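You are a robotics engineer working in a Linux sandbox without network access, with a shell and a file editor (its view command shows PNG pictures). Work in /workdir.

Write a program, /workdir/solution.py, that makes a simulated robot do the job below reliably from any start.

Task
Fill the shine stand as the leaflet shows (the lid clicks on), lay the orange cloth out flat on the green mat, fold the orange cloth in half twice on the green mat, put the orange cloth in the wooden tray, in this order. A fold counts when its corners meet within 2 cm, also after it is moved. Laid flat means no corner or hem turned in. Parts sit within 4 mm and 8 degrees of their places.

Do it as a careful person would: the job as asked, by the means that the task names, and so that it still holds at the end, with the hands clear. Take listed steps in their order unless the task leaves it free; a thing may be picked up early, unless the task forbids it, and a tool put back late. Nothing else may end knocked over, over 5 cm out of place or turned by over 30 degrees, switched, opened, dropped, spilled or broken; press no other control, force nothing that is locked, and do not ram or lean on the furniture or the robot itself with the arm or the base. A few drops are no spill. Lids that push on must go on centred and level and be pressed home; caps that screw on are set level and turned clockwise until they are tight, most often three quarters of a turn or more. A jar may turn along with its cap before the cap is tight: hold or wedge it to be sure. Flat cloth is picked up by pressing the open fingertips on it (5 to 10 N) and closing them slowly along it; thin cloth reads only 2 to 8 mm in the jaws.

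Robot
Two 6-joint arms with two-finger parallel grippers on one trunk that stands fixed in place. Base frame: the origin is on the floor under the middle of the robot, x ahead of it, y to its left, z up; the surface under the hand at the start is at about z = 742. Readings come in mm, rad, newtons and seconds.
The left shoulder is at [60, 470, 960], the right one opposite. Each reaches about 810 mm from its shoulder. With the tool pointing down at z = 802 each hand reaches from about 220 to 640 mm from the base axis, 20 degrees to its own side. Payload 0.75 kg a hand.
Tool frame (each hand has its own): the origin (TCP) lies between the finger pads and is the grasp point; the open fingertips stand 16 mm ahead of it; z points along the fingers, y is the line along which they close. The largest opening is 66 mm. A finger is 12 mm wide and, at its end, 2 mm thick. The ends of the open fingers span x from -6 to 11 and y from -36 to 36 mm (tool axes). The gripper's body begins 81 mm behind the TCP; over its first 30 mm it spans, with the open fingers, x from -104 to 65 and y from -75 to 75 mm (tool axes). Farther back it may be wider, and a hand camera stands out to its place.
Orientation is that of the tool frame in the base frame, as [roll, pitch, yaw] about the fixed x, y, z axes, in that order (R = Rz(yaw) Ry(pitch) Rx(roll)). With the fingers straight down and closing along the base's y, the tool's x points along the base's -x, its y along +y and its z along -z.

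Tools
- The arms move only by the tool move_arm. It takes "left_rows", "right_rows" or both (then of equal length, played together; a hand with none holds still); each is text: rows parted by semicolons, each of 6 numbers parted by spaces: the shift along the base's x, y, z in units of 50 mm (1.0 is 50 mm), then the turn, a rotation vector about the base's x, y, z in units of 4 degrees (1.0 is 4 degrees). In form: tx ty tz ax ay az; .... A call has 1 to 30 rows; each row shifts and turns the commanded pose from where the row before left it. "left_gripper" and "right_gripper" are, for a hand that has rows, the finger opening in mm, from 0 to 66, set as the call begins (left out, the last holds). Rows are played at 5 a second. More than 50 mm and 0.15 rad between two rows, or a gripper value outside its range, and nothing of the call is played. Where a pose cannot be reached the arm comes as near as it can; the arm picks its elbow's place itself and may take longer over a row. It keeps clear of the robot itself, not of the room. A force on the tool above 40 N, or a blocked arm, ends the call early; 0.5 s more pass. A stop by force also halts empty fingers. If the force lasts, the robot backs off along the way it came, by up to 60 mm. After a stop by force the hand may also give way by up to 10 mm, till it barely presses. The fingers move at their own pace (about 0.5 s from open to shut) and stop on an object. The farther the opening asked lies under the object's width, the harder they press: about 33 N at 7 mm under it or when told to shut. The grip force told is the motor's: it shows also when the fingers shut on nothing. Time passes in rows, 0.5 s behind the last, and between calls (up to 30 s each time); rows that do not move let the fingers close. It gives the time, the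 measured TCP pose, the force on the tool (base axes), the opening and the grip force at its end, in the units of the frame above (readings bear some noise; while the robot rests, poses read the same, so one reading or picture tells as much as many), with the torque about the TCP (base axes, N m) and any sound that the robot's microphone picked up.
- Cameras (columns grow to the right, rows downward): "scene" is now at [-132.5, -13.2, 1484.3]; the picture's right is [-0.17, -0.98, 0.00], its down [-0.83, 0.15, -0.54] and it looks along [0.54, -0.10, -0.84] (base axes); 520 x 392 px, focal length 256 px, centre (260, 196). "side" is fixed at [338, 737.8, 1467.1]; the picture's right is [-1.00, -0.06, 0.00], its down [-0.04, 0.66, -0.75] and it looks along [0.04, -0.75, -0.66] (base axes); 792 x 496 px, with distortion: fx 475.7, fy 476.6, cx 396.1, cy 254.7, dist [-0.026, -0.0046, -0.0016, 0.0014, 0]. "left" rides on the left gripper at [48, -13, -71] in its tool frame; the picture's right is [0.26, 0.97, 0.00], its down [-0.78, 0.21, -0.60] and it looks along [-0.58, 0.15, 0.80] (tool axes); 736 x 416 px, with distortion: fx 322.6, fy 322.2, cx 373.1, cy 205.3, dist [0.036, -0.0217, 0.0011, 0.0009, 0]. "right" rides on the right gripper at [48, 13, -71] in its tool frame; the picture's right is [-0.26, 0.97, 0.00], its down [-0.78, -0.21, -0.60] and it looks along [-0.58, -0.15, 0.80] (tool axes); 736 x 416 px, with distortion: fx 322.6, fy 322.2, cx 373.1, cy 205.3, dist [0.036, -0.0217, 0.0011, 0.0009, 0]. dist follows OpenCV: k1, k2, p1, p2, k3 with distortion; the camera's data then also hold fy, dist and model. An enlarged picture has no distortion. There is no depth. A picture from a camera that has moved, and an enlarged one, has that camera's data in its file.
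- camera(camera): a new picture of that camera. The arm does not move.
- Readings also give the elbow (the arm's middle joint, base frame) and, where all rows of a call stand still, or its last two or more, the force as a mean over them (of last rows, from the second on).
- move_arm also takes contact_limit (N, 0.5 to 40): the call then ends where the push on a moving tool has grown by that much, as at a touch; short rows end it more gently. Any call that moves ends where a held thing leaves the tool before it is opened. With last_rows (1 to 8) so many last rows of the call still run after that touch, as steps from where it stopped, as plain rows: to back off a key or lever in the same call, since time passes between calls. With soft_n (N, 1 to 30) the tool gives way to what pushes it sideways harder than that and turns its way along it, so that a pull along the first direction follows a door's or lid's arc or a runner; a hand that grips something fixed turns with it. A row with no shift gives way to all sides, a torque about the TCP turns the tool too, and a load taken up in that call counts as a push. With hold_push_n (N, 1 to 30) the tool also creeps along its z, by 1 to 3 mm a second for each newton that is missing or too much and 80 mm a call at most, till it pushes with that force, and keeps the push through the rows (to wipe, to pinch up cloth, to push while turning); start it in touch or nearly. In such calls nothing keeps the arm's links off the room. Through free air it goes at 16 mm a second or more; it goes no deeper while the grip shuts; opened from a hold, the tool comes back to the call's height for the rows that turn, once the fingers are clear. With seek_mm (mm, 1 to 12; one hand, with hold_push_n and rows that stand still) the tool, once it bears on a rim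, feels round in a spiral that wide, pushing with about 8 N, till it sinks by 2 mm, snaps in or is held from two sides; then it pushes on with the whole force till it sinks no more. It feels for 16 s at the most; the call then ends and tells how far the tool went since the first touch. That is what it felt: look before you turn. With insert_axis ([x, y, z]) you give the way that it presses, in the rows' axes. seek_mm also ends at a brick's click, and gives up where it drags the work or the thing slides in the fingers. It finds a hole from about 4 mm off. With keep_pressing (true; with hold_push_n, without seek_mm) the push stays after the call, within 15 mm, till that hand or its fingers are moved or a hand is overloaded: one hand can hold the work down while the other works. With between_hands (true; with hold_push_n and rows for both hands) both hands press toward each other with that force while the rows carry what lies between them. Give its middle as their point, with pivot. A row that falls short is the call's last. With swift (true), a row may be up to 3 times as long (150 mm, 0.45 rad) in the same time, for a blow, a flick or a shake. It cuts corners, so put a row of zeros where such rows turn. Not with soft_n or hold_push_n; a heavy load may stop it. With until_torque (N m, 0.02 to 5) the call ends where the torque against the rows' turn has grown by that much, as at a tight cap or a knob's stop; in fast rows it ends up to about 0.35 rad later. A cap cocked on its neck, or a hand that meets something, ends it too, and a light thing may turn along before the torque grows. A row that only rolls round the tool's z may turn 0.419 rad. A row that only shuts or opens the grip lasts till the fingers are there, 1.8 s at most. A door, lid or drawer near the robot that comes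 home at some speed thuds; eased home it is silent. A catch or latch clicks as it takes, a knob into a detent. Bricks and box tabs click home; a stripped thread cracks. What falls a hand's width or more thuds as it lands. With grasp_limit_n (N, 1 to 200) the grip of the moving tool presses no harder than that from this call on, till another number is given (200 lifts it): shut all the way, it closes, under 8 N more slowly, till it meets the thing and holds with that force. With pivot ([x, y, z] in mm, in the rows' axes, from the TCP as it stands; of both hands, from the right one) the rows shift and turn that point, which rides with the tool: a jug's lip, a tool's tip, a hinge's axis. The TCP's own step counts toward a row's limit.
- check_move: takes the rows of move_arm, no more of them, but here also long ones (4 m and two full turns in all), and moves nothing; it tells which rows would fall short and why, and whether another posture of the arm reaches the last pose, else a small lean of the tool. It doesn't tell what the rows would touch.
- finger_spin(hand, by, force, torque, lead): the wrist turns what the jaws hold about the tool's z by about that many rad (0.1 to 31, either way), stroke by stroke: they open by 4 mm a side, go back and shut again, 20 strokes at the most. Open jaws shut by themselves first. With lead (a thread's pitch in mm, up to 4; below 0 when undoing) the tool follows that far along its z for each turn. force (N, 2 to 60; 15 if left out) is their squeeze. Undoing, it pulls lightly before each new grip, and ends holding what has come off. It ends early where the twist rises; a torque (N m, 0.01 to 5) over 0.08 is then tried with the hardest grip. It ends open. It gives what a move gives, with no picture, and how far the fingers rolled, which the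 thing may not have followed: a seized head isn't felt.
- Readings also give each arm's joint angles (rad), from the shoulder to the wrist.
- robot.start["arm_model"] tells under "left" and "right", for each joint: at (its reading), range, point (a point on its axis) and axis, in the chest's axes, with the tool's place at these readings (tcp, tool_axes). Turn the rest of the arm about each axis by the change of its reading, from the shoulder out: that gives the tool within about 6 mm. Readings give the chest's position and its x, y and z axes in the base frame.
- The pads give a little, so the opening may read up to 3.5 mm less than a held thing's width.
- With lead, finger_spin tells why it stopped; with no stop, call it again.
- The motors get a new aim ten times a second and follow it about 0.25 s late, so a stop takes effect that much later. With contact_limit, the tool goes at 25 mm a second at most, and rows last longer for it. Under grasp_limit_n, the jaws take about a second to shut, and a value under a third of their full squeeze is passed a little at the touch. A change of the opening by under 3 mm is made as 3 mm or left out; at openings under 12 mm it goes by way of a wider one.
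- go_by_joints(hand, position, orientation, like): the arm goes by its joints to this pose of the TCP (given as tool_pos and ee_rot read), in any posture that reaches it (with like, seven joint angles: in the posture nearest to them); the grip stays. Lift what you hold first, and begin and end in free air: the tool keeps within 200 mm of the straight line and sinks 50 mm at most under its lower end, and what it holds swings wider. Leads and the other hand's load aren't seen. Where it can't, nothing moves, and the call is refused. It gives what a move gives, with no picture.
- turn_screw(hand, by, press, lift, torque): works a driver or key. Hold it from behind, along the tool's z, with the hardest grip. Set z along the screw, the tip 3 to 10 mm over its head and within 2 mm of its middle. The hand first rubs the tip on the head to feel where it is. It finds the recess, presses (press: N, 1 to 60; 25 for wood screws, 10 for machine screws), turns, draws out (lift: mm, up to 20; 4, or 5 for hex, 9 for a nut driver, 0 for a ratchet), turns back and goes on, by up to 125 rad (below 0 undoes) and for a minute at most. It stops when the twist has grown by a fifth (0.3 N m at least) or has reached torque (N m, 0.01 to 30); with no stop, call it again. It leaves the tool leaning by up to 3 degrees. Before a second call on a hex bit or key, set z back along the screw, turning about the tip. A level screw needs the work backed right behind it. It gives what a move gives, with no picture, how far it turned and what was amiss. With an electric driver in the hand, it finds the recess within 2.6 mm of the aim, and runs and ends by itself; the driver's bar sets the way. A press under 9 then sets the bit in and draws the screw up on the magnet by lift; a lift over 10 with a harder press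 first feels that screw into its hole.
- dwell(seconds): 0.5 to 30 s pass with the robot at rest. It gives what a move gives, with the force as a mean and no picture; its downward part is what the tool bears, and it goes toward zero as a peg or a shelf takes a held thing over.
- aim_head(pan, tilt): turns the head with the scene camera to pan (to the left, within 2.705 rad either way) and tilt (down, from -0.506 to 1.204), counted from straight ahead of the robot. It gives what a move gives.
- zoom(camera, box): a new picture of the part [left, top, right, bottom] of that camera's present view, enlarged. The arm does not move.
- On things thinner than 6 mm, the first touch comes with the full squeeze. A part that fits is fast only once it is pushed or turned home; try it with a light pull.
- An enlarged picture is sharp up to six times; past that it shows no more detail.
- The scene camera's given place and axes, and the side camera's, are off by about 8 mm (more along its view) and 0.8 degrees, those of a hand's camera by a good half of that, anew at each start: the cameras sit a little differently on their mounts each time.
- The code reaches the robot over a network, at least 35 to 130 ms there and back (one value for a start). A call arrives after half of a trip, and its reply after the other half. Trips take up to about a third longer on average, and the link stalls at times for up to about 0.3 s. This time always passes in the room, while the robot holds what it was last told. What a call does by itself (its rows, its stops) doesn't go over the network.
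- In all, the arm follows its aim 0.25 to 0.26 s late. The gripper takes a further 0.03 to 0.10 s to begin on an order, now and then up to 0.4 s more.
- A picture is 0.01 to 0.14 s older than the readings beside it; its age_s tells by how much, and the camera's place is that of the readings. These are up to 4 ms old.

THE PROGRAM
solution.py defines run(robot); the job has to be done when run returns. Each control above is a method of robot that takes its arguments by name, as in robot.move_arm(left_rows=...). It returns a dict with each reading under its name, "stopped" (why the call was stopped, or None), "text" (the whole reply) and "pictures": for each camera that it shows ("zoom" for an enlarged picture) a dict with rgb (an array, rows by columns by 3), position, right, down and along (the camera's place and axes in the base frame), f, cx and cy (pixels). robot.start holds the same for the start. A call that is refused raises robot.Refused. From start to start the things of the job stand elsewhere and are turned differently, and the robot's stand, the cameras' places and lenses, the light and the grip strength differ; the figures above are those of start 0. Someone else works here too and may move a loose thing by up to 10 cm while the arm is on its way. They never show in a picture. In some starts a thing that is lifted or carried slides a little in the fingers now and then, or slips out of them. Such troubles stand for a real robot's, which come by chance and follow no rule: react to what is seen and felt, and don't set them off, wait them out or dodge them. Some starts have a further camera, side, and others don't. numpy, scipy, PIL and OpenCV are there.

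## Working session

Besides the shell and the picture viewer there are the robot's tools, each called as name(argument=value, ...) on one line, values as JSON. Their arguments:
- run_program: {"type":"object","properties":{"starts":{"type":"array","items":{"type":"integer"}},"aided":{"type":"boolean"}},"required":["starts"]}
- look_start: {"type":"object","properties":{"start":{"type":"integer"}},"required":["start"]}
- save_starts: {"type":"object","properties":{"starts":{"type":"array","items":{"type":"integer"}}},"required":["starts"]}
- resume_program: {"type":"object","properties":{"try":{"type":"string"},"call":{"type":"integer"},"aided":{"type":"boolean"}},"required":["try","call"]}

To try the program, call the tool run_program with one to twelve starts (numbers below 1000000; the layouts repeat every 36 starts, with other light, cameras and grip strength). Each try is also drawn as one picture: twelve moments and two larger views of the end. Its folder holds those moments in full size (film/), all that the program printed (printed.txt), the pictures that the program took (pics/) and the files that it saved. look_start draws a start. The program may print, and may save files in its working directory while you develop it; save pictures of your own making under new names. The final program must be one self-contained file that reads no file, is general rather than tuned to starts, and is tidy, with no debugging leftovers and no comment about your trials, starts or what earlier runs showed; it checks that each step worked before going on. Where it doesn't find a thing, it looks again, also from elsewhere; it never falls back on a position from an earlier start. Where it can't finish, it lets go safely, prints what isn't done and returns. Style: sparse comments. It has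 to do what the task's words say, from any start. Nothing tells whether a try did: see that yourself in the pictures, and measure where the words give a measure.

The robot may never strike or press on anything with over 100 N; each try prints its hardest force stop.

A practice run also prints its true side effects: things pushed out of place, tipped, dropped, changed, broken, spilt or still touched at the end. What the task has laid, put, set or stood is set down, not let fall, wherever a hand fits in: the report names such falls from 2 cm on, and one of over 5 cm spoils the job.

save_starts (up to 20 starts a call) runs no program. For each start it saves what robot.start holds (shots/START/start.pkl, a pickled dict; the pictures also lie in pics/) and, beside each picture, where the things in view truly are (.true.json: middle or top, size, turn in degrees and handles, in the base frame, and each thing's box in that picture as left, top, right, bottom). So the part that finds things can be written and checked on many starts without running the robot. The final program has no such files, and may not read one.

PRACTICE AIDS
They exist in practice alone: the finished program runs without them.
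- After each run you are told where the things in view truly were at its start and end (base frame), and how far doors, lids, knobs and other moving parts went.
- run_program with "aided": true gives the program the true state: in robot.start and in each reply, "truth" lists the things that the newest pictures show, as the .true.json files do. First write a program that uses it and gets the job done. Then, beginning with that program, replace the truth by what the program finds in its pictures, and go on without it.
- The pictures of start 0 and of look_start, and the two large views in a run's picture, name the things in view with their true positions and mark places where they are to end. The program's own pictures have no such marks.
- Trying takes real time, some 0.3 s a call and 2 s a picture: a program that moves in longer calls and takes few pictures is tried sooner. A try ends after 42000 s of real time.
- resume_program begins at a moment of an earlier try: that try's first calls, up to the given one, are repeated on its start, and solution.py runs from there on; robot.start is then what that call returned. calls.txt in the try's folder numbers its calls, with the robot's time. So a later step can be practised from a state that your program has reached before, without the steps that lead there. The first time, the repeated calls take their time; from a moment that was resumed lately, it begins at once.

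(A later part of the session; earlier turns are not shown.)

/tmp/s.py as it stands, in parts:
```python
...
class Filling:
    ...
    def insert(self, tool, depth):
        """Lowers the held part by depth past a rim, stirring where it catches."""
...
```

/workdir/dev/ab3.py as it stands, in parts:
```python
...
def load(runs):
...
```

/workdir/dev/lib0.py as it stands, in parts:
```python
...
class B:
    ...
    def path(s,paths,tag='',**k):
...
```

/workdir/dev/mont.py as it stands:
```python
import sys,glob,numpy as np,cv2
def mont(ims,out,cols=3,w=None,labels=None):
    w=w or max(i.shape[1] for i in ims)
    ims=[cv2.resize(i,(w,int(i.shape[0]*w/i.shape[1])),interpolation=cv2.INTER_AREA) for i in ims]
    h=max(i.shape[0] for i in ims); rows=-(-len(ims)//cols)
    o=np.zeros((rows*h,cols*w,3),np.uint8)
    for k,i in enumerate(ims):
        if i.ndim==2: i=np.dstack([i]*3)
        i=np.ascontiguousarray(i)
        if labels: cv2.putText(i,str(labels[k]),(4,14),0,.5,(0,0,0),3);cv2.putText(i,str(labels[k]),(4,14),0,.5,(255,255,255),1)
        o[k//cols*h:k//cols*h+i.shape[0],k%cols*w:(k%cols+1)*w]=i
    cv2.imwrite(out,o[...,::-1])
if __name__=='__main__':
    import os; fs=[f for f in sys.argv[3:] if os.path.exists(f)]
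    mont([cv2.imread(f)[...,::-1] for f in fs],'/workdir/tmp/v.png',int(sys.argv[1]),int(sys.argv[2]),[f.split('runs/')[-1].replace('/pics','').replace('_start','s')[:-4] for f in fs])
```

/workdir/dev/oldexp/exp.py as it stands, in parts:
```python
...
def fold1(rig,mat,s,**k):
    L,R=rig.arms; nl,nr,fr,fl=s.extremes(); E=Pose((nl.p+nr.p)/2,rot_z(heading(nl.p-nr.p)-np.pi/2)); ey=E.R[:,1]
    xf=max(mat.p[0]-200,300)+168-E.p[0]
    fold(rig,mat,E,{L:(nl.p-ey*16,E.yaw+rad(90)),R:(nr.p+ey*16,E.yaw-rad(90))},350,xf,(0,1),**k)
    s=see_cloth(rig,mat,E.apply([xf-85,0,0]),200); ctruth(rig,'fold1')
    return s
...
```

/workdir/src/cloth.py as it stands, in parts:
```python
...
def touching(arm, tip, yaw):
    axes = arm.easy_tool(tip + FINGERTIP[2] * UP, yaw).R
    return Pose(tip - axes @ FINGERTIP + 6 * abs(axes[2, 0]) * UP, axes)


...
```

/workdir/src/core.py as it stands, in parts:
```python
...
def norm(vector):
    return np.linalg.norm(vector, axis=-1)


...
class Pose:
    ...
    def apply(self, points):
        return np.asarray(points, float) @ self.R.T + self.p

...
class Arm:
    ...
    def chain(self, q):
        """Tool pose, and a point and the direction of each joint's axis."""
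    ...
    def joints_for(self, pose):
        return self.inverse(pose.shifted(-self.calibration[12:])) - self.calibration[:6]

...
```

```bash
cd /workdir; R=runs/094_start368; python3 dev/mont.py 3 620 $R/v_fold1.png $R/pics/206_zoom.png $R/pics/213_zoom.png $R/pics/220_zoom.png $R/pics/161_zoom.png $R/film.png; ls $R/film; cat src/main.py src/pair.py src/clear.py
```

```text
00_0s.png
01_19s.png
02_72s.png
03_96s.png
04_136s.png
05_178s.png
06_249s.png
07_313s.png
08_435s.png
09_537s.png
10_702s.png
11_757s.png
from fill import *
from cloth import *

# ---------------------------------------------------------------- the job

def get_ready(rig):
    """Finds the mat and calibrates the cameras and the hands on it."""
    for arm in rig.arms:
        rig.jump(arm, arm.home)
    mat = find_mat(rig)
    calibrate_hands(rig, mat)
    rig.park()
    return recentre(rig, mat)


def run(robot):
    robot = Proxy(robot)  # DEV
    rig = Rig(robot)
    to_do = ["fill the shine stand", "lay the cloth flat and fold it twice", "put the cloth in the tray"]
    try:
        mat = get_ready(rig)
        TM.append(np.array(robot.truth['green mat']['top'])); side_init(rig)  # DEV
        filling = Filling(rig, mat)
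        filling.fill()
        to_do.pop(0)
        rig.obstacles = filling.solids()[1:]
        folding = Folding(rig, mat)
        folding.fold()
        to_do.pop(0)
        folding.put_away()
        print("The job is done.")
        log('DONE')  # DEV
    except (Trouble, robot.Refused) as trouble:
        print("Stopped: %s. Not done: %s." % (trouble, "; ".join(to_do)))
        log('TROUBLE', trouble)  # DEV
        let_go(rig)
from core import *
from clear import *

# ---------------------------------------------------------------- two hands on one hem

TILTS, ROLLS = np.radians(np.arange(-78, 79, 2.0)), np.radians(np.arange(-78, 79, 2.0))


def lean_costs(arm, tip, frame, side, tilt, roll):
    """For each tilt along the hem, the cost of the best lean across it with which the arm reaches tip."""
    tilts, rolls = np.meshgrid(TILTS, ROLLS, indexing="ij")
    back = np.stack([np.cos(tilts) * np.sin(rolls), np.sin(tilts), np.cos(tilts) * np.cos(rolls)], -1) @ frame.R.T
    excess = arm.overreach(tip + (HAND + FINGERTIP[2]) * back, -back)
    level = 400 if tip[2] < MAT_Z + 8 else 1
    weights = (1, level) if side % 2 else (level, 1)
    cost = weights[0] * (tilts - tilt) ** 2 + weights[1] * (rolls - roll) ** 2 + 10 * excess
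    return cost.min(1), ROLLS[cost.argmin(1)]


def finger_pose(frame, tip, side, tilt, roll):
    """The tool with its fingertips at tip and its bracket turned by side right angles from the frame's x."""
    axes = frame.R @ rot_y(roll) @ rot([-tilt, 0, 0]) @ rot_z(side * np.pi / 2) @ TOOL_DOWN
    return Pose(tip - axes @ FINGERTIP + 6 * abs(axes[2, 0]) * UP, axes)


def hand_at(arm, frame, spot, side, roll=0.0, tilt=0.0):
    tip = frame.apply(spot)
    costs, rolls = lean_costs(arm, tip, frame, side, tilt, roll)
    return finger_pose(frame, tip, side, TILTS[costs.argmin()], rolls[costs.argmin()])


def hands_at(arms, frame, spots, roll=0.0, sides=(1, -1), tilts=(0, 0)):
    """Poses for the hands on the frame's +y and -y side, leaning no more than reach and room ask."""
    tips = frame.apply(spots)
    height = tips[:, 2].min() - MAT_Z
    (first, rolls_a), (second, rolls_b) = (lean_costs(arm, tip, frame, side, tilt, roll)
                                           for arm, tip, side, tilt in zip(arms, tips, sides, tilts))
    a, b = np.meshgrid(TILTS, TILTS, indexing="ij")
    room = norm(tips[0] - tips[1]) * np.cos((a + b) / 2) + np.where(a > b, 90, 220) * (a - b) - 146
    room -= 45 * (sides[0] == sides[1])
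    grazing = np.maximum(np.maximum(a, -b) - 0.55 - height / 150, 0)
    i, j = np.unravel_index((first[:, None] + second + 0.02 * np.maximum(-room, 0) + 50 * grazing).argmin(), a.shape)
    return {arms[0]: finger_pose(frame, tips[0], sides[0], TILTS[i], rolls_a[i]),
            arms[1]: finger_pose(frame, tips[1], sides[1], TILTS[j], rolls_b[j])}
from core import *

# ---------------------------------------------------------------- clearance

class Solid:
    """An upright box with rounded upright edges, from the table to top; a cylinder if half is zero."""

    def __init__(self, pose, half, radius, top):
        self.pose, self.half, self.radius, self.top = pose, np.array(half, float), radius, top

    def distance(self, points):
        side = box_distance(self.pose.local(points), self.half, self.radius)
        above = points[:, 2] - self.top
        return np.where((side > 0) & (above > 0), np.hypot(side, above), np.maximum(side, above))


def post(point, radius, top):
    return Solid(Pose(point), (0, 0), radius, top)


def block(low, high, pitch=14.0):
    axes = [np.linspace(a, b, int(np.ceil(abs(b - a) / pitch)) + 1) for a, b in zip(low, high)]
    return np.stack(np.meshgrid(*axes), -1).reshape(-1, 3)


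HAND_BODY = [block((-38, -76, -112), (32, 76, -78)), block((-110, -24, -160), (-38, 24, -81)),
             block((30, -30, -90), (64, 30, -56)), block((-40, -38, -230), (36, 38, -112), 24)]


def hand_pieces(opening):
    """The hand as convex clouds of points in the tool's frame."""
    finger = np.concatenate([block((-5 - 0.32 * back, opening / 2, 16 - back),
                                   (10 + 0.28 * back, opening / 2 + min(2.5 + 0.57 * back, 42), 16 - back), 7)
                             for back in (0, 4, 9, 16, 25, 36, 49, 64, 80)])
    return [finger, finger * [1, -1, 1]] + HAND_BODY


def hand_points(opening):
    return np.concatenate(hand_pieces(opening))


def hide_arm(view, arm):
    """Marks what the arm covers in a picture from the head."""
    shoulder, elbow, wrist = (block(point - 35, point + 35, 70) + arm.calibration[12:]
                              for point in arm.chain(arm.joints + arm.calibration[:6])[1][1:4])
    links = [np.r_[shoulder, elbow], np.r_[elbow, wrist]]
    for points in links + [arm.pose.apply(piece) for piece in hand_pieces(arm.opening)]:
        cv2.fillConvexPoly(view.hidden, cv2.convexHull(np.int32(np.clip(view.project(points), -9999, 9999))), 1)


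def clearance(pose, solids, points):
    points = pose.apply(points)
    return min([solid.distance(points).min() for solid in solids], default=999.0)
```

View /workdir/tmp/v.png

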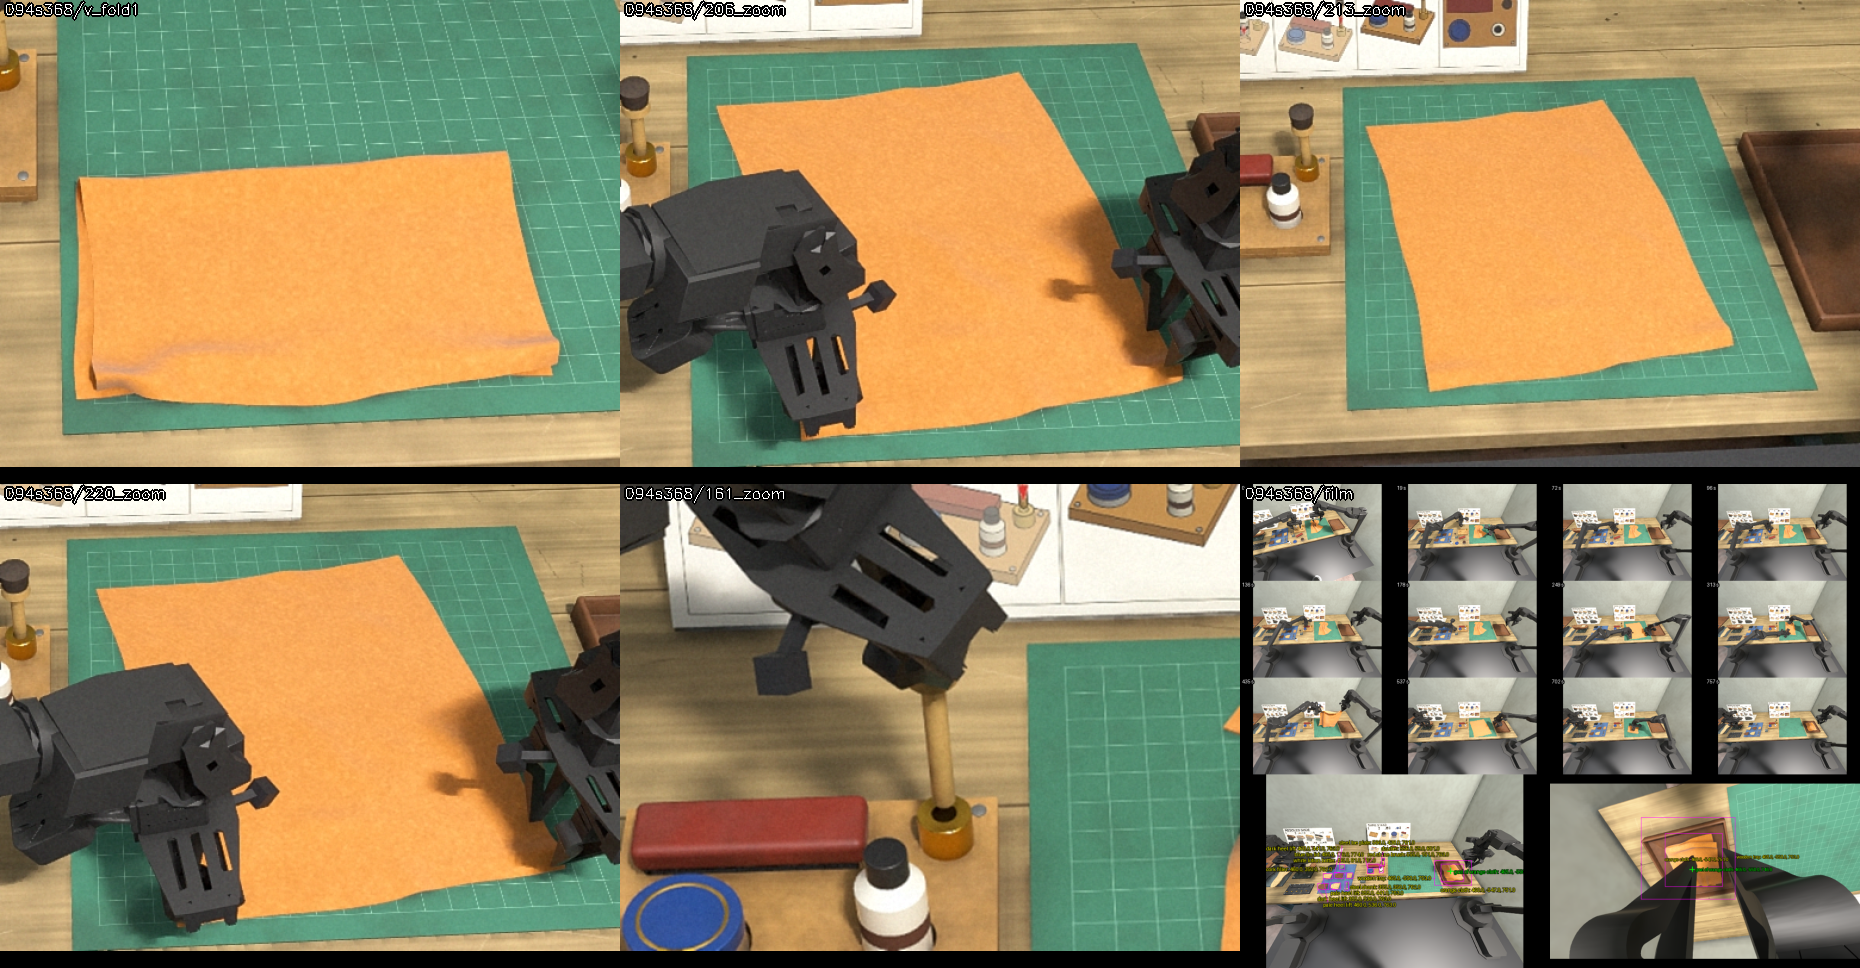

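```bash
cd /workdir; R=runs/094_start368; python3 dev/mont.py 2 900 $R/film/07_313s.png $R/pics/237_zoom.png $R/pics/243_zoom.png $R/pics/253_zoom.png; cat dev/dry.py | head -80
```

```text
"kinematic dry run of Folding steps"
import sys,pickle; sys.path.insert(0,'/workdir/src')
import cloth,devlib
from cloth import *
from scipy.spatial import cKDTree
np.set_printoptions(precision=2)
B=Solid(Pose([-120,0,0]),(300,700),0,870)
class Poly(ClothShape):
    def __init__(s,pts):
        p=np.array([at_height(q,MAT_Z) for q in pts]+[at_height(pts[0],MAT_Z)]); run=np.r_[0,np.cumsum(norm(np.diff(p,axis=0)))]
        s.edge=np.stack([np.interp(np.arange(0,run[-1]),run,c) for c in p.T],-1); s.centre=s.edge.mean(0); s.area=1e9; s.corners=s.extremes(); s.view=type('V',(),dict(pose=Pose([-132,-13,1484])))
    def still_in(s,*a): return True
    def creases(s,*a): return 0
def setup(path='047_start2/turn',verbose=False):
    rig,ex=pickle.load(open('/workdir/runs/%s.pkl'%path,'rb')); mat=ex['mat']; virtual_stand(mat); n=[0]
    def play(self,paths,grip=None,**k):
        n[0]+=1; out=[]; line=[f for f in __import__('inspect').stack() if f.frame.f_locals.get('self').__class__.__name__=='Folding'][0].lineno
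        for a,ps in paths.items():
            if grip is not None: a.opening=max(3,grip[a] if isinstance(grip,dict) else grip)
            q=np.array([a.joints_for(p) for p in [a.aim]+ps]); m=np.minimum(q-a.limits[:,0],a.limits[:,1]-q).min(0)
            span=max(norm(p.p-p.R[:,2]*HAND-a.shoulder-a.calibration[12:]) for p in ps)
            if m.min()<.03 or verbose: out.append('%s j%d margin %.2f'%(a.side,m.argmin()+1,m.min()))
            if np.abs(q[:,4]).min()<.25: out.append('%s singular %.2f'%(a.side,np.abs(q[:,4]).min()))
            if np.abs(np.diff(q,axis=0)).max()>.4: out.append('%s step %.2f'%(a.side,np.abs(np.diff(q,axis=0)).max()))
            if span>597: out.append('%s span %.0f'%(a.side,span))
        c=[]
        for i in range(len(ps)):
            l,r=[(paths[a][i] if a in paths else a.aim).apply(hand_points(a.opening)) for a in self.arms]; b=np.r_[l,r]
            c.append([cKDTree(l).query(r,distance_upper_bound=99)[0].min(),B.distance(b).min(),min(S.distance(b).min() for S in VS),b[:,2].min()-MAT_Z])
        for name,v,lim in zip(('gap','body','stand','low'),np.min(c,0),(8,0,25,-3)):
            if v<lim or verbose: out.append('%s %.0f'%(name,v))
        if np.min(c,0)[2]<25:
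            k=np.argmin([S.distance(b).min() for S in VS]); q=b[VS[k].distance(b).argmin()]; out.append('solid %d at %s tool %s tip %s'%(k,I(q),I((paths[self.left][-1] if self.left in paths else self.left.aim).local(q)),I((paths[self.left][-1] if self.left in paths else self.left.aim).apply(FINGERTIP))))
        if out: print('line',line,*out,sep='  ')
        for a,ps in paths.items(): a.aim=ps[-1]; a.joints=a.joints_for(ps[-1])
        return True
    def jump(self,a,pose,cocked=False): a.cocked=cocked; a.aim=pose; a.joints=a.joints_for(pose); return play(self,{a:[pose]})
    Rig.play=play; Rig.jump=jump; Rig.head_view=lambda *a:None
    for k in ('note','snap','st','log','sidesnap','keep','hide_arm'): setattr(cloth,k,lambda *a,**k:None)
    cloth.true_corners=lambda f:f.right.pose.apply(np.tile([3,0,-18.],(4,1)))
    Folding.dev=lambda *a,**k:None
    rig.obstacles=VS; return Folding(rig,mat)
def rect(x,y,w,h): return Poly([(x,y),(x+w,y),(x+w,y+h),(x,y+h)])
if __name__=='__main__':
    P.update(eval('dict(%s)'%(sys.argv[1:] or [''])[0]))
    for mx in P.get('mx',(445,545)):
      for my in P.get('my',(-100,-150,-200)):
        print('MAT',mx,my); f=setup(verbose=P.get('v')); f.mat=Pose([mx,my,MAT_Z]); virtual_stand(f.mat); y=my-78+.15*(mx-495); f.crosswise=Pose([524,y+88,MAT_Z])
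        yc=y+31; xf=max(mx-45,479)+14
        f.see=lambda p=None,r=0,h=0:{110:rect(384,y+16,300,160),130:rect(367,y+8,300,160),230:rect(376,y,305,170),170:rect(xf-155,yc,155,178)}.get(r)
        cloth.corner_under_hand=lambda rig,a,mat,ex:ex
        tr=f.trace; f.trace=lambda *a:tr(*a) or (20,25)
        f.fold_again(rect(376,y,305,170))
        f.find_tray=lambda:f.mat@Pose([-30,-350,0]); f.face_tray(rect(xf-163,yc,155,178)); f.stow(rect(min(mx-30,460)-89,min(-45,my+120)-77,178,155))
```

View /workdir/tmp/v.png

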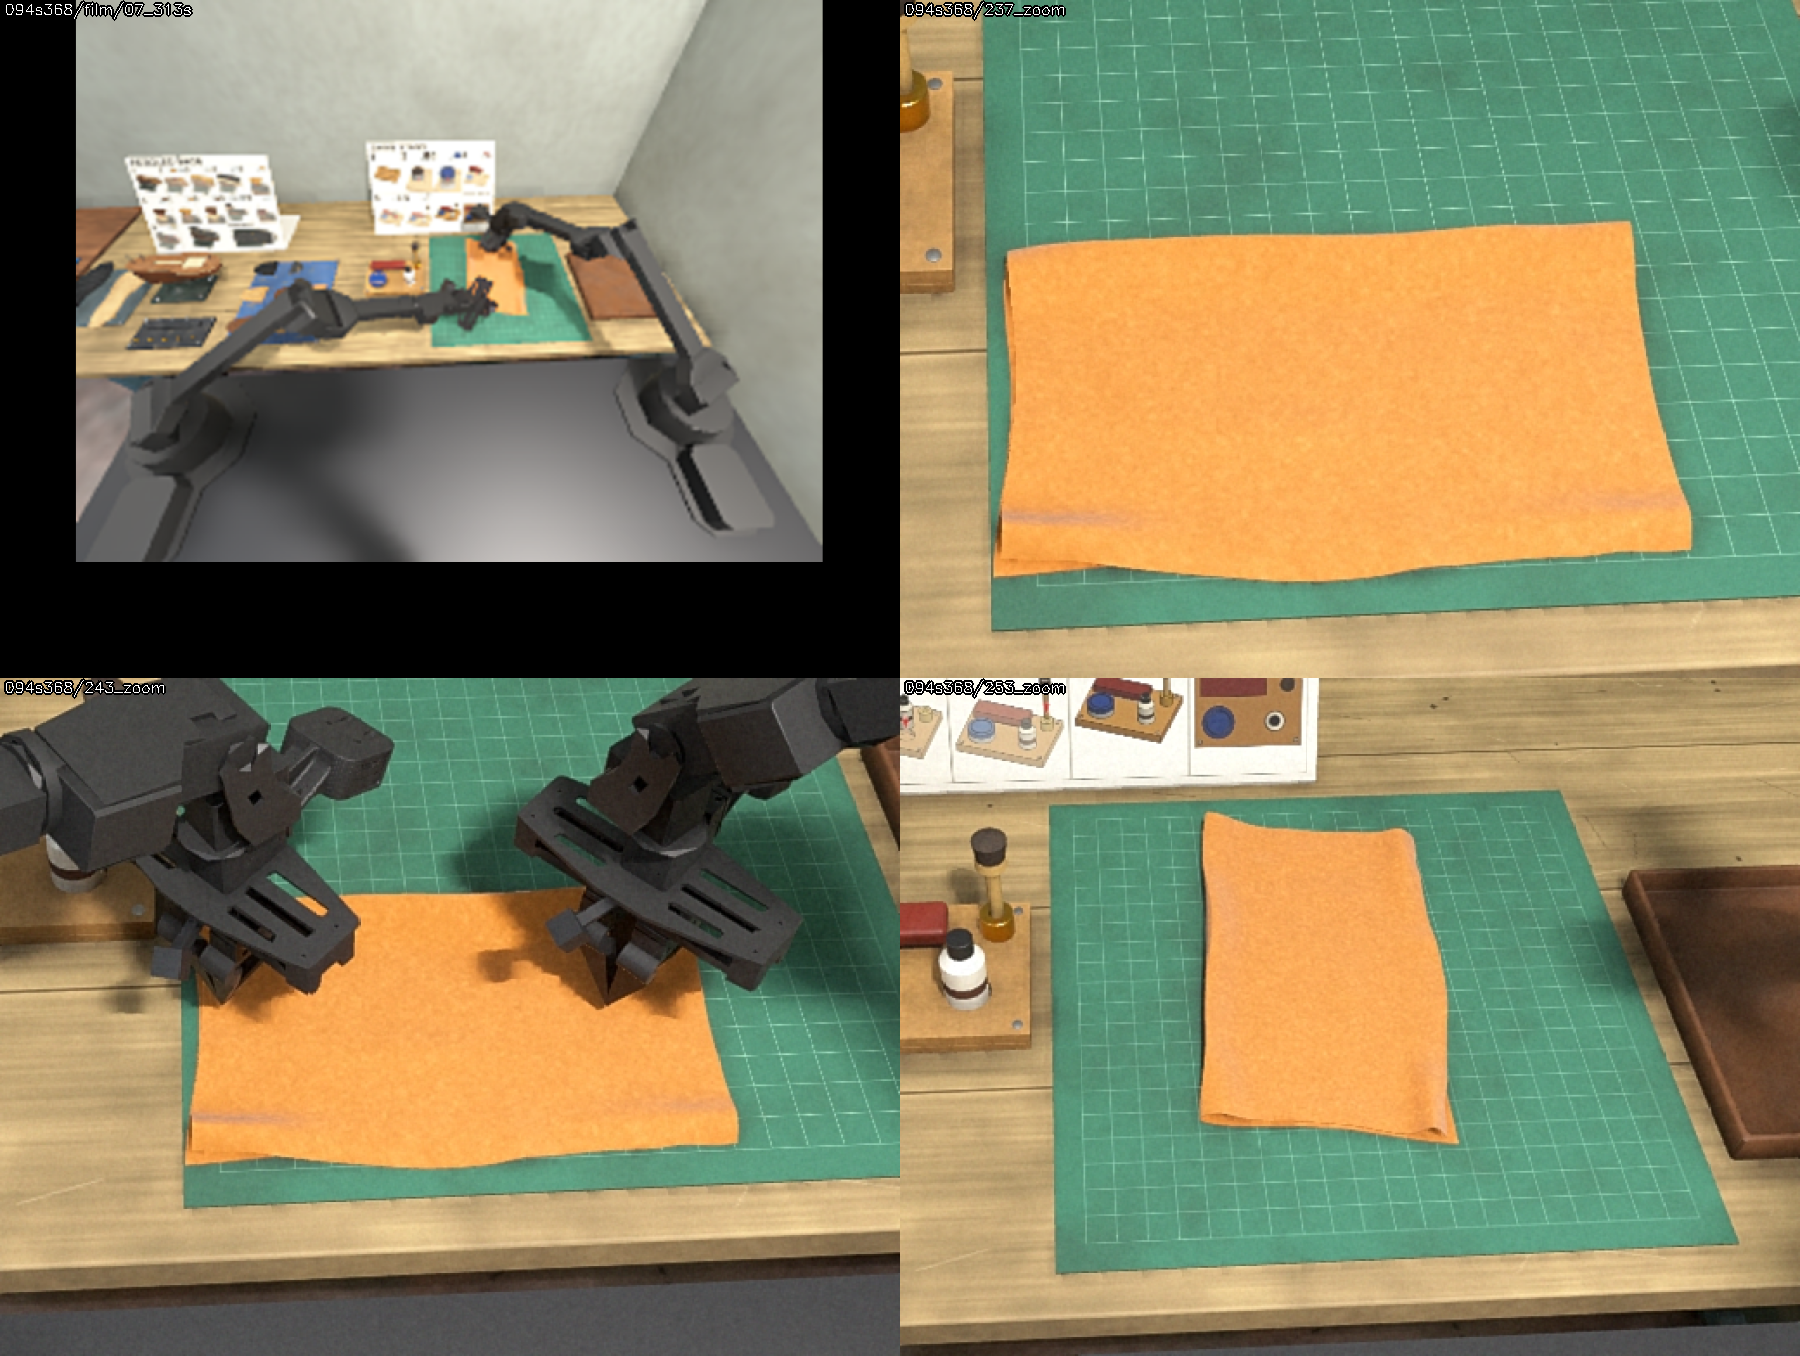

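```bash
cd /workdir/tmp; cat > sw.py <<'E'
import sys,pickle; sys.path.insert(0,'/workdir/src')
from cloth import *
np.set_printoptions(precision=2)
rig,ex=pickle.load(open('/workdir/runs/094_start368/fold1.pkl','rb')); mat=ex['mat']; print(mat.p, rig.left.calibration, rig.left.lead)
L=rig.left
for mx,my in ((495,-200),(545,-200),(495,-150),(545,-150),(495,-100)):
    cw=Pose([524,my+10+.15*(mx-495),MAT_Z])
    for spot in ((-122,7,3),(-122,30,3)):
        p=touching(L,cw.apply(spot),np.pi/4); q=L.joints_for(p)
        _,pts,dirs=L.chain(q+L.calibration[:6]); J=np.r_[np.cross(dirs,p.p-pts).T/1000,dirs.T]
        Ji=np.linalg.inv(J.T)[:3]
        print(mx,my,spot,q,'span',round(norm(p.p-p.R[:,2]*HAND-L.shoulder-L.calibration[12:])),'lean',np.degrees(np.arccos(-p.R[2,2])).round(),'N per Nm',norm(Ji.T))
E
python3 sw.py; grep -l "STOPPED" ../runs/0[7-9]*/log.txt | while read f; do echo $f; grep -A1 STOPPED $f | cut -c1-130; done | head -80
```

```text
[ 499.26 -204.18  742.  ] [ 0.02  0.    0.   -0.04 -0.04 -0.    2.44  0.93 -3.06 -0.   -0.    0.01  3.55 -1.33  1.31] [[-0.   -0.02 -0.02  0.   -0.01 -0.01]
 [ 0.   -0.02  0.    0.01  0.    0.  ]]
495 -200 (-122, 7, 3) [1.07 1.17 0.91 0.04 0.16 1.87] span 567 lean 53.0 N per Nm [ 1.78  4.97  9.4  11.45  5.07 12.42]
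495 -200 (-122, 30, 3) [1.05 1.13 0.9  0.04 0.4  1.86] span 569 lean 43.0 N per Nm [1.77 5.07 9.62 3.37 5.17 4.44]
545 -200 (-122, 7, 3) [1.06 1.15 0.91 0.04 0.24 1.87] span 567 lean 50.0 N per Nm [1.78 4.97 9.39 6.75 5.06 7.76]
545 -200 (-122, 30, 3) [1.05 1.11 0.92 0.04 0.43 1.85] span 567 lean 41.0 N per Nm [1.77 4.95 9.35 3.06 5.05 4.16]
495 -150 (-122, 7, 3) [1.03 1.09 0.9  0.04 0.59 1.84] span 569 lean 34.0 N per Nm [1.76 5.06 9.61 1.9  5.16 3.08]
495 -150 (-122, 30, 3) [1.02 1.08 0.88 0.04 0.74 1.82] span 570 lean 28.0 N per Nm [1.75 5.16 9.81 1.26 5.26 2.52]
545 -150 (-122, 7, 3) [1.03 1.08 0.91 0.04 0.62 1.83] span 568 lean 33.0 N per Nm [1.76 4.99 9.44 1.74 5.09 2.94]
545 -150 (-122, 30, 3) [1.01 1.07 0.89 0.04 0.77 1.82] span 570 lean 26.0 N per Nm [1.76 5.11 9.7  1.14 5.21 2.43]
495 -100 (-122, 7, 3) [0.99 1.06 0.88 0.04 0.88 1.8 ] span 571 lean 21.0 N per Nm [1.75 5.17 9.83 0.83 5.27 2.19]
495 -100 (-122, 30, 3) [0.98 1.07 0.83 0.04 1.04 1.78] span 576 lean 14.0 N per Nm [ 1.74  5.53 10.61  0.49  5.64  1.95]
../runs/074_start7/log.txt
STOPPED 46 stopped in row 3 (right hand): the held thing left the tool; the commanded pose is now the measured one
lift 48 l 0.0 -0.1 0.1 F-1 0 -1 o2.3 r 0.0 0.0 0.0 F1 1 -3 o0.0
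../runs/080_start85/log.txt
STOPPED 95 stopped in row 13 (left hand): the held thing left the tool; the commanded pose is now the measured one
    brush 0.84    bottle 1.0    dauber 0.65
../runs/081_start109/log.txt
STOPPED 307 stopped in row 3 (right hand): the held thing left the tool; the commanded pose is now the measured one
lift 309 l 0.0 -0.0 0.1 F-1 2 -2 o2.5 r 0.0 0.0 0.0 F-2 -2 0 o0.0
../runs/081_start115/log.txt
STOPPED 353 stopped in row 2 (left hand): the arm was blocked (hand on the other arm); the commanded pose is now the measured one
TEXT 356 left hand out of reach, approached as far as the arm can: row 1 (row 1: the arm would meet the other arm; short by 5.0 mm
../runs/081_start74/log.txt
STOPPED 338 stopped in row 1 (right hand): the arm was blocked (hand on the other arm); the commanded pose is now the measured one
TEXT 338 the left forearm leant on something, up to 22 N
--
STOPPED 347 stopped in row 1 (right hand): the arm was blocked (hand on the other arm); the commanded pose is now the measured one
TEXT 347 the left forearm leant on something, up to 16 N
--
STOPPED 356 stopped (right hand): the arm was blocked (hand on the other arm); the commanded pose is now the measured one
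TEXT 356 the left forearm leant on something, up to 31 N
../runs/081_start82/log.txt
STOPPED 286 stopped in row 21 (right hand): the held thing left the tool; the commanded pose is now the measured one
SAY spread a move was cut short
../runs/081_start83/log.txt
STOPPED 290 stopped in row 13 (left hand): the held thing left the tool; the commanded pose is now the measured one
SAY spread a move was cut short
--
STOPPED 338 stopped in row 17 (left hand): the force on the tool passed its limit at 98 N (the readings are from after the stop); 
SAY spread a move was cut short
STOPPED 343 stopped in row 17 (left hand): the force on the tool passed its limit at 98 N (the readings are from after the stop); 
SAY turn_over a move was cut short
../runs/086_start12/log.txt
STOPPED 139 stopped in row 3 (left hand): the held thing left the tool; the commanded pose is now the measured one
lift 141 l 0.0 -0.0 0.1 F-2 2 1 o0.0 r 0.0 0.0 0.0 F-2 0 -2 o2.7
../runs/087_start16/log.txt
STOPPED 119 stopped in row 3 (right hand): the held thing left the tool; the commanded pose is now the measured one
lift 121 l -0.1 0.1 0.1 F-5 7 0 o2.9 r 0.0 0.0 0.0 F-2 -1 -1 o0.8
../runs/088_start221/log.txt
STOPPED 45 stopped in row 5 (left hand): the held thing left the tool; the commanded pose is now the measured one
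    wax tin 1.0    tin lid 0.96    brush 0.99    bottle 0.99    dauber 0.69
../runs/088_start225/log.txt
STOPPED 97 stopped in row 7 (left hand): the held thing left the tool; the commanded pose is now the measured one
    brush 0.99    bottle 0.91    dauber 0.7
../runs/094_start368/log.txt
STOPPED 214 stopped in row 26 (left hand): the force on the tool passed its limit at 40 N (the readings are from after the stop); 
SAY turn a move was cut short
```

```bash
cd /workdir; sed -n '/NOTE lay1/,$p' runs/094_start363/log.txt | cut -c1-200 | head -60; cat dev/ab3.py; R=runs/094_start363; python3 dev/mont.py 4 470 $R/v_fold1.png $R/v_turn.png $R/v_hl.png $R/v_gl.png $R/v_up.png $R/v_in.png $R/v_held.png $R/v_fold2.png
```

```text
NOTE lay1 FL,FR,NR,NL [[-45,171,1],[-61,-118,1],[182,-146,148],[181,148,148]] seen [[-45,171],[-61,-118]]
gaps 1 [[-9,0],[2,-11]]
is_folded [300,181,303,175] 0
NOTE fold1 FL,FR,NR,NL [[-192,212,1],[-195,-81,1],[-198,-89,1],[-184,209,3]] seen 
RESULT f1 xy 9 3d 9 [[8, -2, 2], [-2, -8, 0]]
state fold1 at call 200
still 1422 0
NOTE turn FL,FR,NR,NL [[-134,-70,1],[158,-82,1],[165,-85,1],[-130,-61,3]] seen 
state turn at call 210
still 1141 0
TR l0 [[41,176,1],[-252,174,1],[-259,177,1],[37,167,3]] tip [-6,3,11] lag [2,0,2] F [-3,4,3] [26.0, 0.0]
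TR l1 [[41,176,1],[-252,174,1],[-259,177,1],[37,167,3]] tip [-3,25,10] lag [-1,-2,1] F [5,-5,-4] [26.0, 0.0]
TR l2 [[42,175,1],[-251,172,1],[-259,175,1],[38,166,3]] tip [-3,24,11] lag [-1,-2,2] F [3,-5,-1] [2.2, 0.0]
shut 227 l -1.2 -2.2 1.9 F3 -5 -1 o2.2
TR t0 [[0,0,1],[292,7,1],[299,5,1],[3,9,3]] tip [41,117,4] lag [0,1,1] F [2,3,12] [2.2, 0.0]
TR up [[-1,-1,1],[291,10,1],[296,7,1],[-3,21,2]] span 153 [-2,-2,0]
TR t1 [[-1,-1,1],[291,10,1],[296,7,1],[-4,23,1]] tip [62,110,25] lag [0,1,0] F [-2,-3,3] [2.2, 65.4]
TR t2 [[10,3,36],[291,10,1],[295,7,1],[2,34,29]] tip [54,46,37] lag [1,1,3] F [2,3,-4] [2.2, 65.4]
TR t3 [[-1,11,17],[290,10,1],[292,7,1],[-6,40,2]] tip [28,50,33] lag [-1,0,1] F [-4,-2,3] [2.2, 65.4]
TR held [27,25] [[23,-6,22],[31,-1,-6]] 1.9
NOTE held FL,FR,NR,NL [[5,20,28],[287,10,1],[289,5,1],[-4,44,14]] seen 
TR t1 [[-4,6,1],[287,10,1],[288,6,1],[-10,37,2]] tip [63,119,24] lag [1,-1,-1] F [-3,-3,3] [2.2, 65.7]
TR t2 [[9,5,35],[287,10,1],[288,6,1],[-3,37,28]] tip [53,50,34] lag [-1,-1,0] F [2,3,-5] [2.2, 65.7]
TR t3 [[0,12,22],[287,10,1],[288,6,1],[-10,42,6]] tip [28,57,32] lag [0,1,1] F [-4,-2,2] [2.2, 65.7]
TR held [27,32] [[24,-6,30],[33,-2,2]] 2.2
NOTE held FL,FR,NR,NL [[4,18,34],[285,10,1],[286,5,1],[-6,42,19]] seen 
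sw1 260 l -3.1 0.6 0.7 F2 -4 -2 o2.2 r 0.0 0.0 0.0 F-1 -2 -1 o2.2
TR sw1 [[-17,24,66],[267,4,1],[266,-1,1],[-18,34,39]]
NOTE apex FL,FR,NR,NL [[-237,-9,128],[-1,-1,1],[-1,-5,1],[-239,20,127]] seen 
TR drift [-11,-4] [[13,171],[17,170]]
TR low [[-4,18,68],[2,1,1],[0,-2,1],[3,34,48]]
TR set [[-1,11,39],[2,1,1],[1,-3,1],[4,24,16]] tip [-26,29,13] lag [-1,0,-1] F [1,1,-2] [22.3, 2.5]
TR out [[5,-3,4],[2,1,1],[0,-3,1],[4,17,9]] tip [-26,-16,20] lag [-1,-1,-1] F [4,2,-4] [22.3, 14.3]
is_folded2 [151,180] 0.93 0 0 [4,-2,0]
NOTE fold2 FL,FR,NR,NL [[5,-3,4],[2,1,1],[0,-3,1],[4,17,9]] seen 
RESULT f2 xy 21 3d 22 [[5,-3,4],[2,1,1],[0,-3,1],[4,17,9]]
state fold2 at call 282
tray 0.99 [ -30.4 -349.6   -2. ]
still 1141 0
NOTE face FL,FR,NR,NL [[56,113,3],[49,108,1],[53,107,1],[33,113,6]] seen 
RESULT face xy 23 3d 23
state face at call 295
tray 0.99 [ -30.3 -349.5   -2. ]
still 907 0
TR r0 [[89,144,2],[83,139,1],[87,138,1],[67,144,6]] tip [3,0,12] lag [3,-1,1] F [-4,-3,5] [0.0, 25.7]
TR r1 [[89,144,2],[83,140,1],[87,138,1],[67,145,6]] tip [1,27,13] lag [1,0,0] F [-5,-2,2] [0.0, 25.7]
TR r2 [[90,143,2],[83,140,1],[87,138,1],[66,144,7]] tip [2,29,14] lag [2,1,1] F [-2,0,3] [0.0, 3.4]
shut 313 r 2.2 1.5 1.3 F-2 0 3 o3.4
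tray 0.97 [ -30.6 -350.2   -2. ]
TR tow xy 33 3d 36 [[95,102,14],[75,110,29],[82,103,16],[62,107,28]]
NOTE tray FL,FR,NR,NL [[61,-280,4],[43,-263,4],[48,-276,4],[30,-272,12]] seen 
RESULT stow xy 32 3d 33 [[61,-280,4],[43,-263,4],[48,-276,4],[30,-272,12]]
in tray -24 [187,161]
DONE
"per start: all layer offsets after the first fold and in the tray"
import glob,re,sys,numpy as np
M={**{k:'495,-100' for k in(0,2,3,4,6,9,10,11,17)},1:'445,-100',14:'445,-100',7:'445,-150',15:'495,-150',8:'495,-200',5:'545,-150',13:'545,-150',16:'545,-150',12:'545,-200'}
def load(runs):
  for d in sum([sorted(glob.glob('/workdir/runs/%s_*'%r)) for r in runs],[]):
    S={}; redo=''
    for l in open(d+'/log.txt'):
        w=l.split(); m=re.search(r'\[\[.*?\]\]',l); c=m and np.array(eval(m.group(0)))
        if l.startswith('NOTE turn_over'): redo+='T'
        if c is None or len(c)!=4 or w[0] not in('NOTE','TR'): continue
        k=w[1]
        if k=='fold1': c=np.c_[-c[:,1],c[:,0],c[:,2]]
        elif k in('face','r0','r1','r2','tow','tray'): c=np.c_[c[:,1],-c[:,0],c[:,2]]
        S[k]=c
    if 'tray' in S: yield d,redo,S
off=lambda c:np.r_[(c[2]-c[1])[:2],(c[3]-c[0])[:2],((c[0]+c[3]-c[1]-c[2])/2)[:2]]
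sp=lambda c:np.linalg.norm(c[:,None]-c,axis=-1).max()
if __name__=='__main__':
  print(' '*24+' F1 Rx  Ry  Lx  Ly | tray Rx  Ry  Lx  Ly  dx  dy | z | end')
  for d,redo,S in load(sys.argv[1:]):
    print('%s %-13s %2s'%(M.get(int(d.split('start')[-1])%36),d.split('/')[-1],redo),'%3d '*4%tuple(off(S['fold1'])[:4]),'|    ','%3d '*6%tuple(off(S['tray'])),'|','%2d '*4%tuple(S['tray'][:,2]),'| %.0f'%sp(S['tray']))
```

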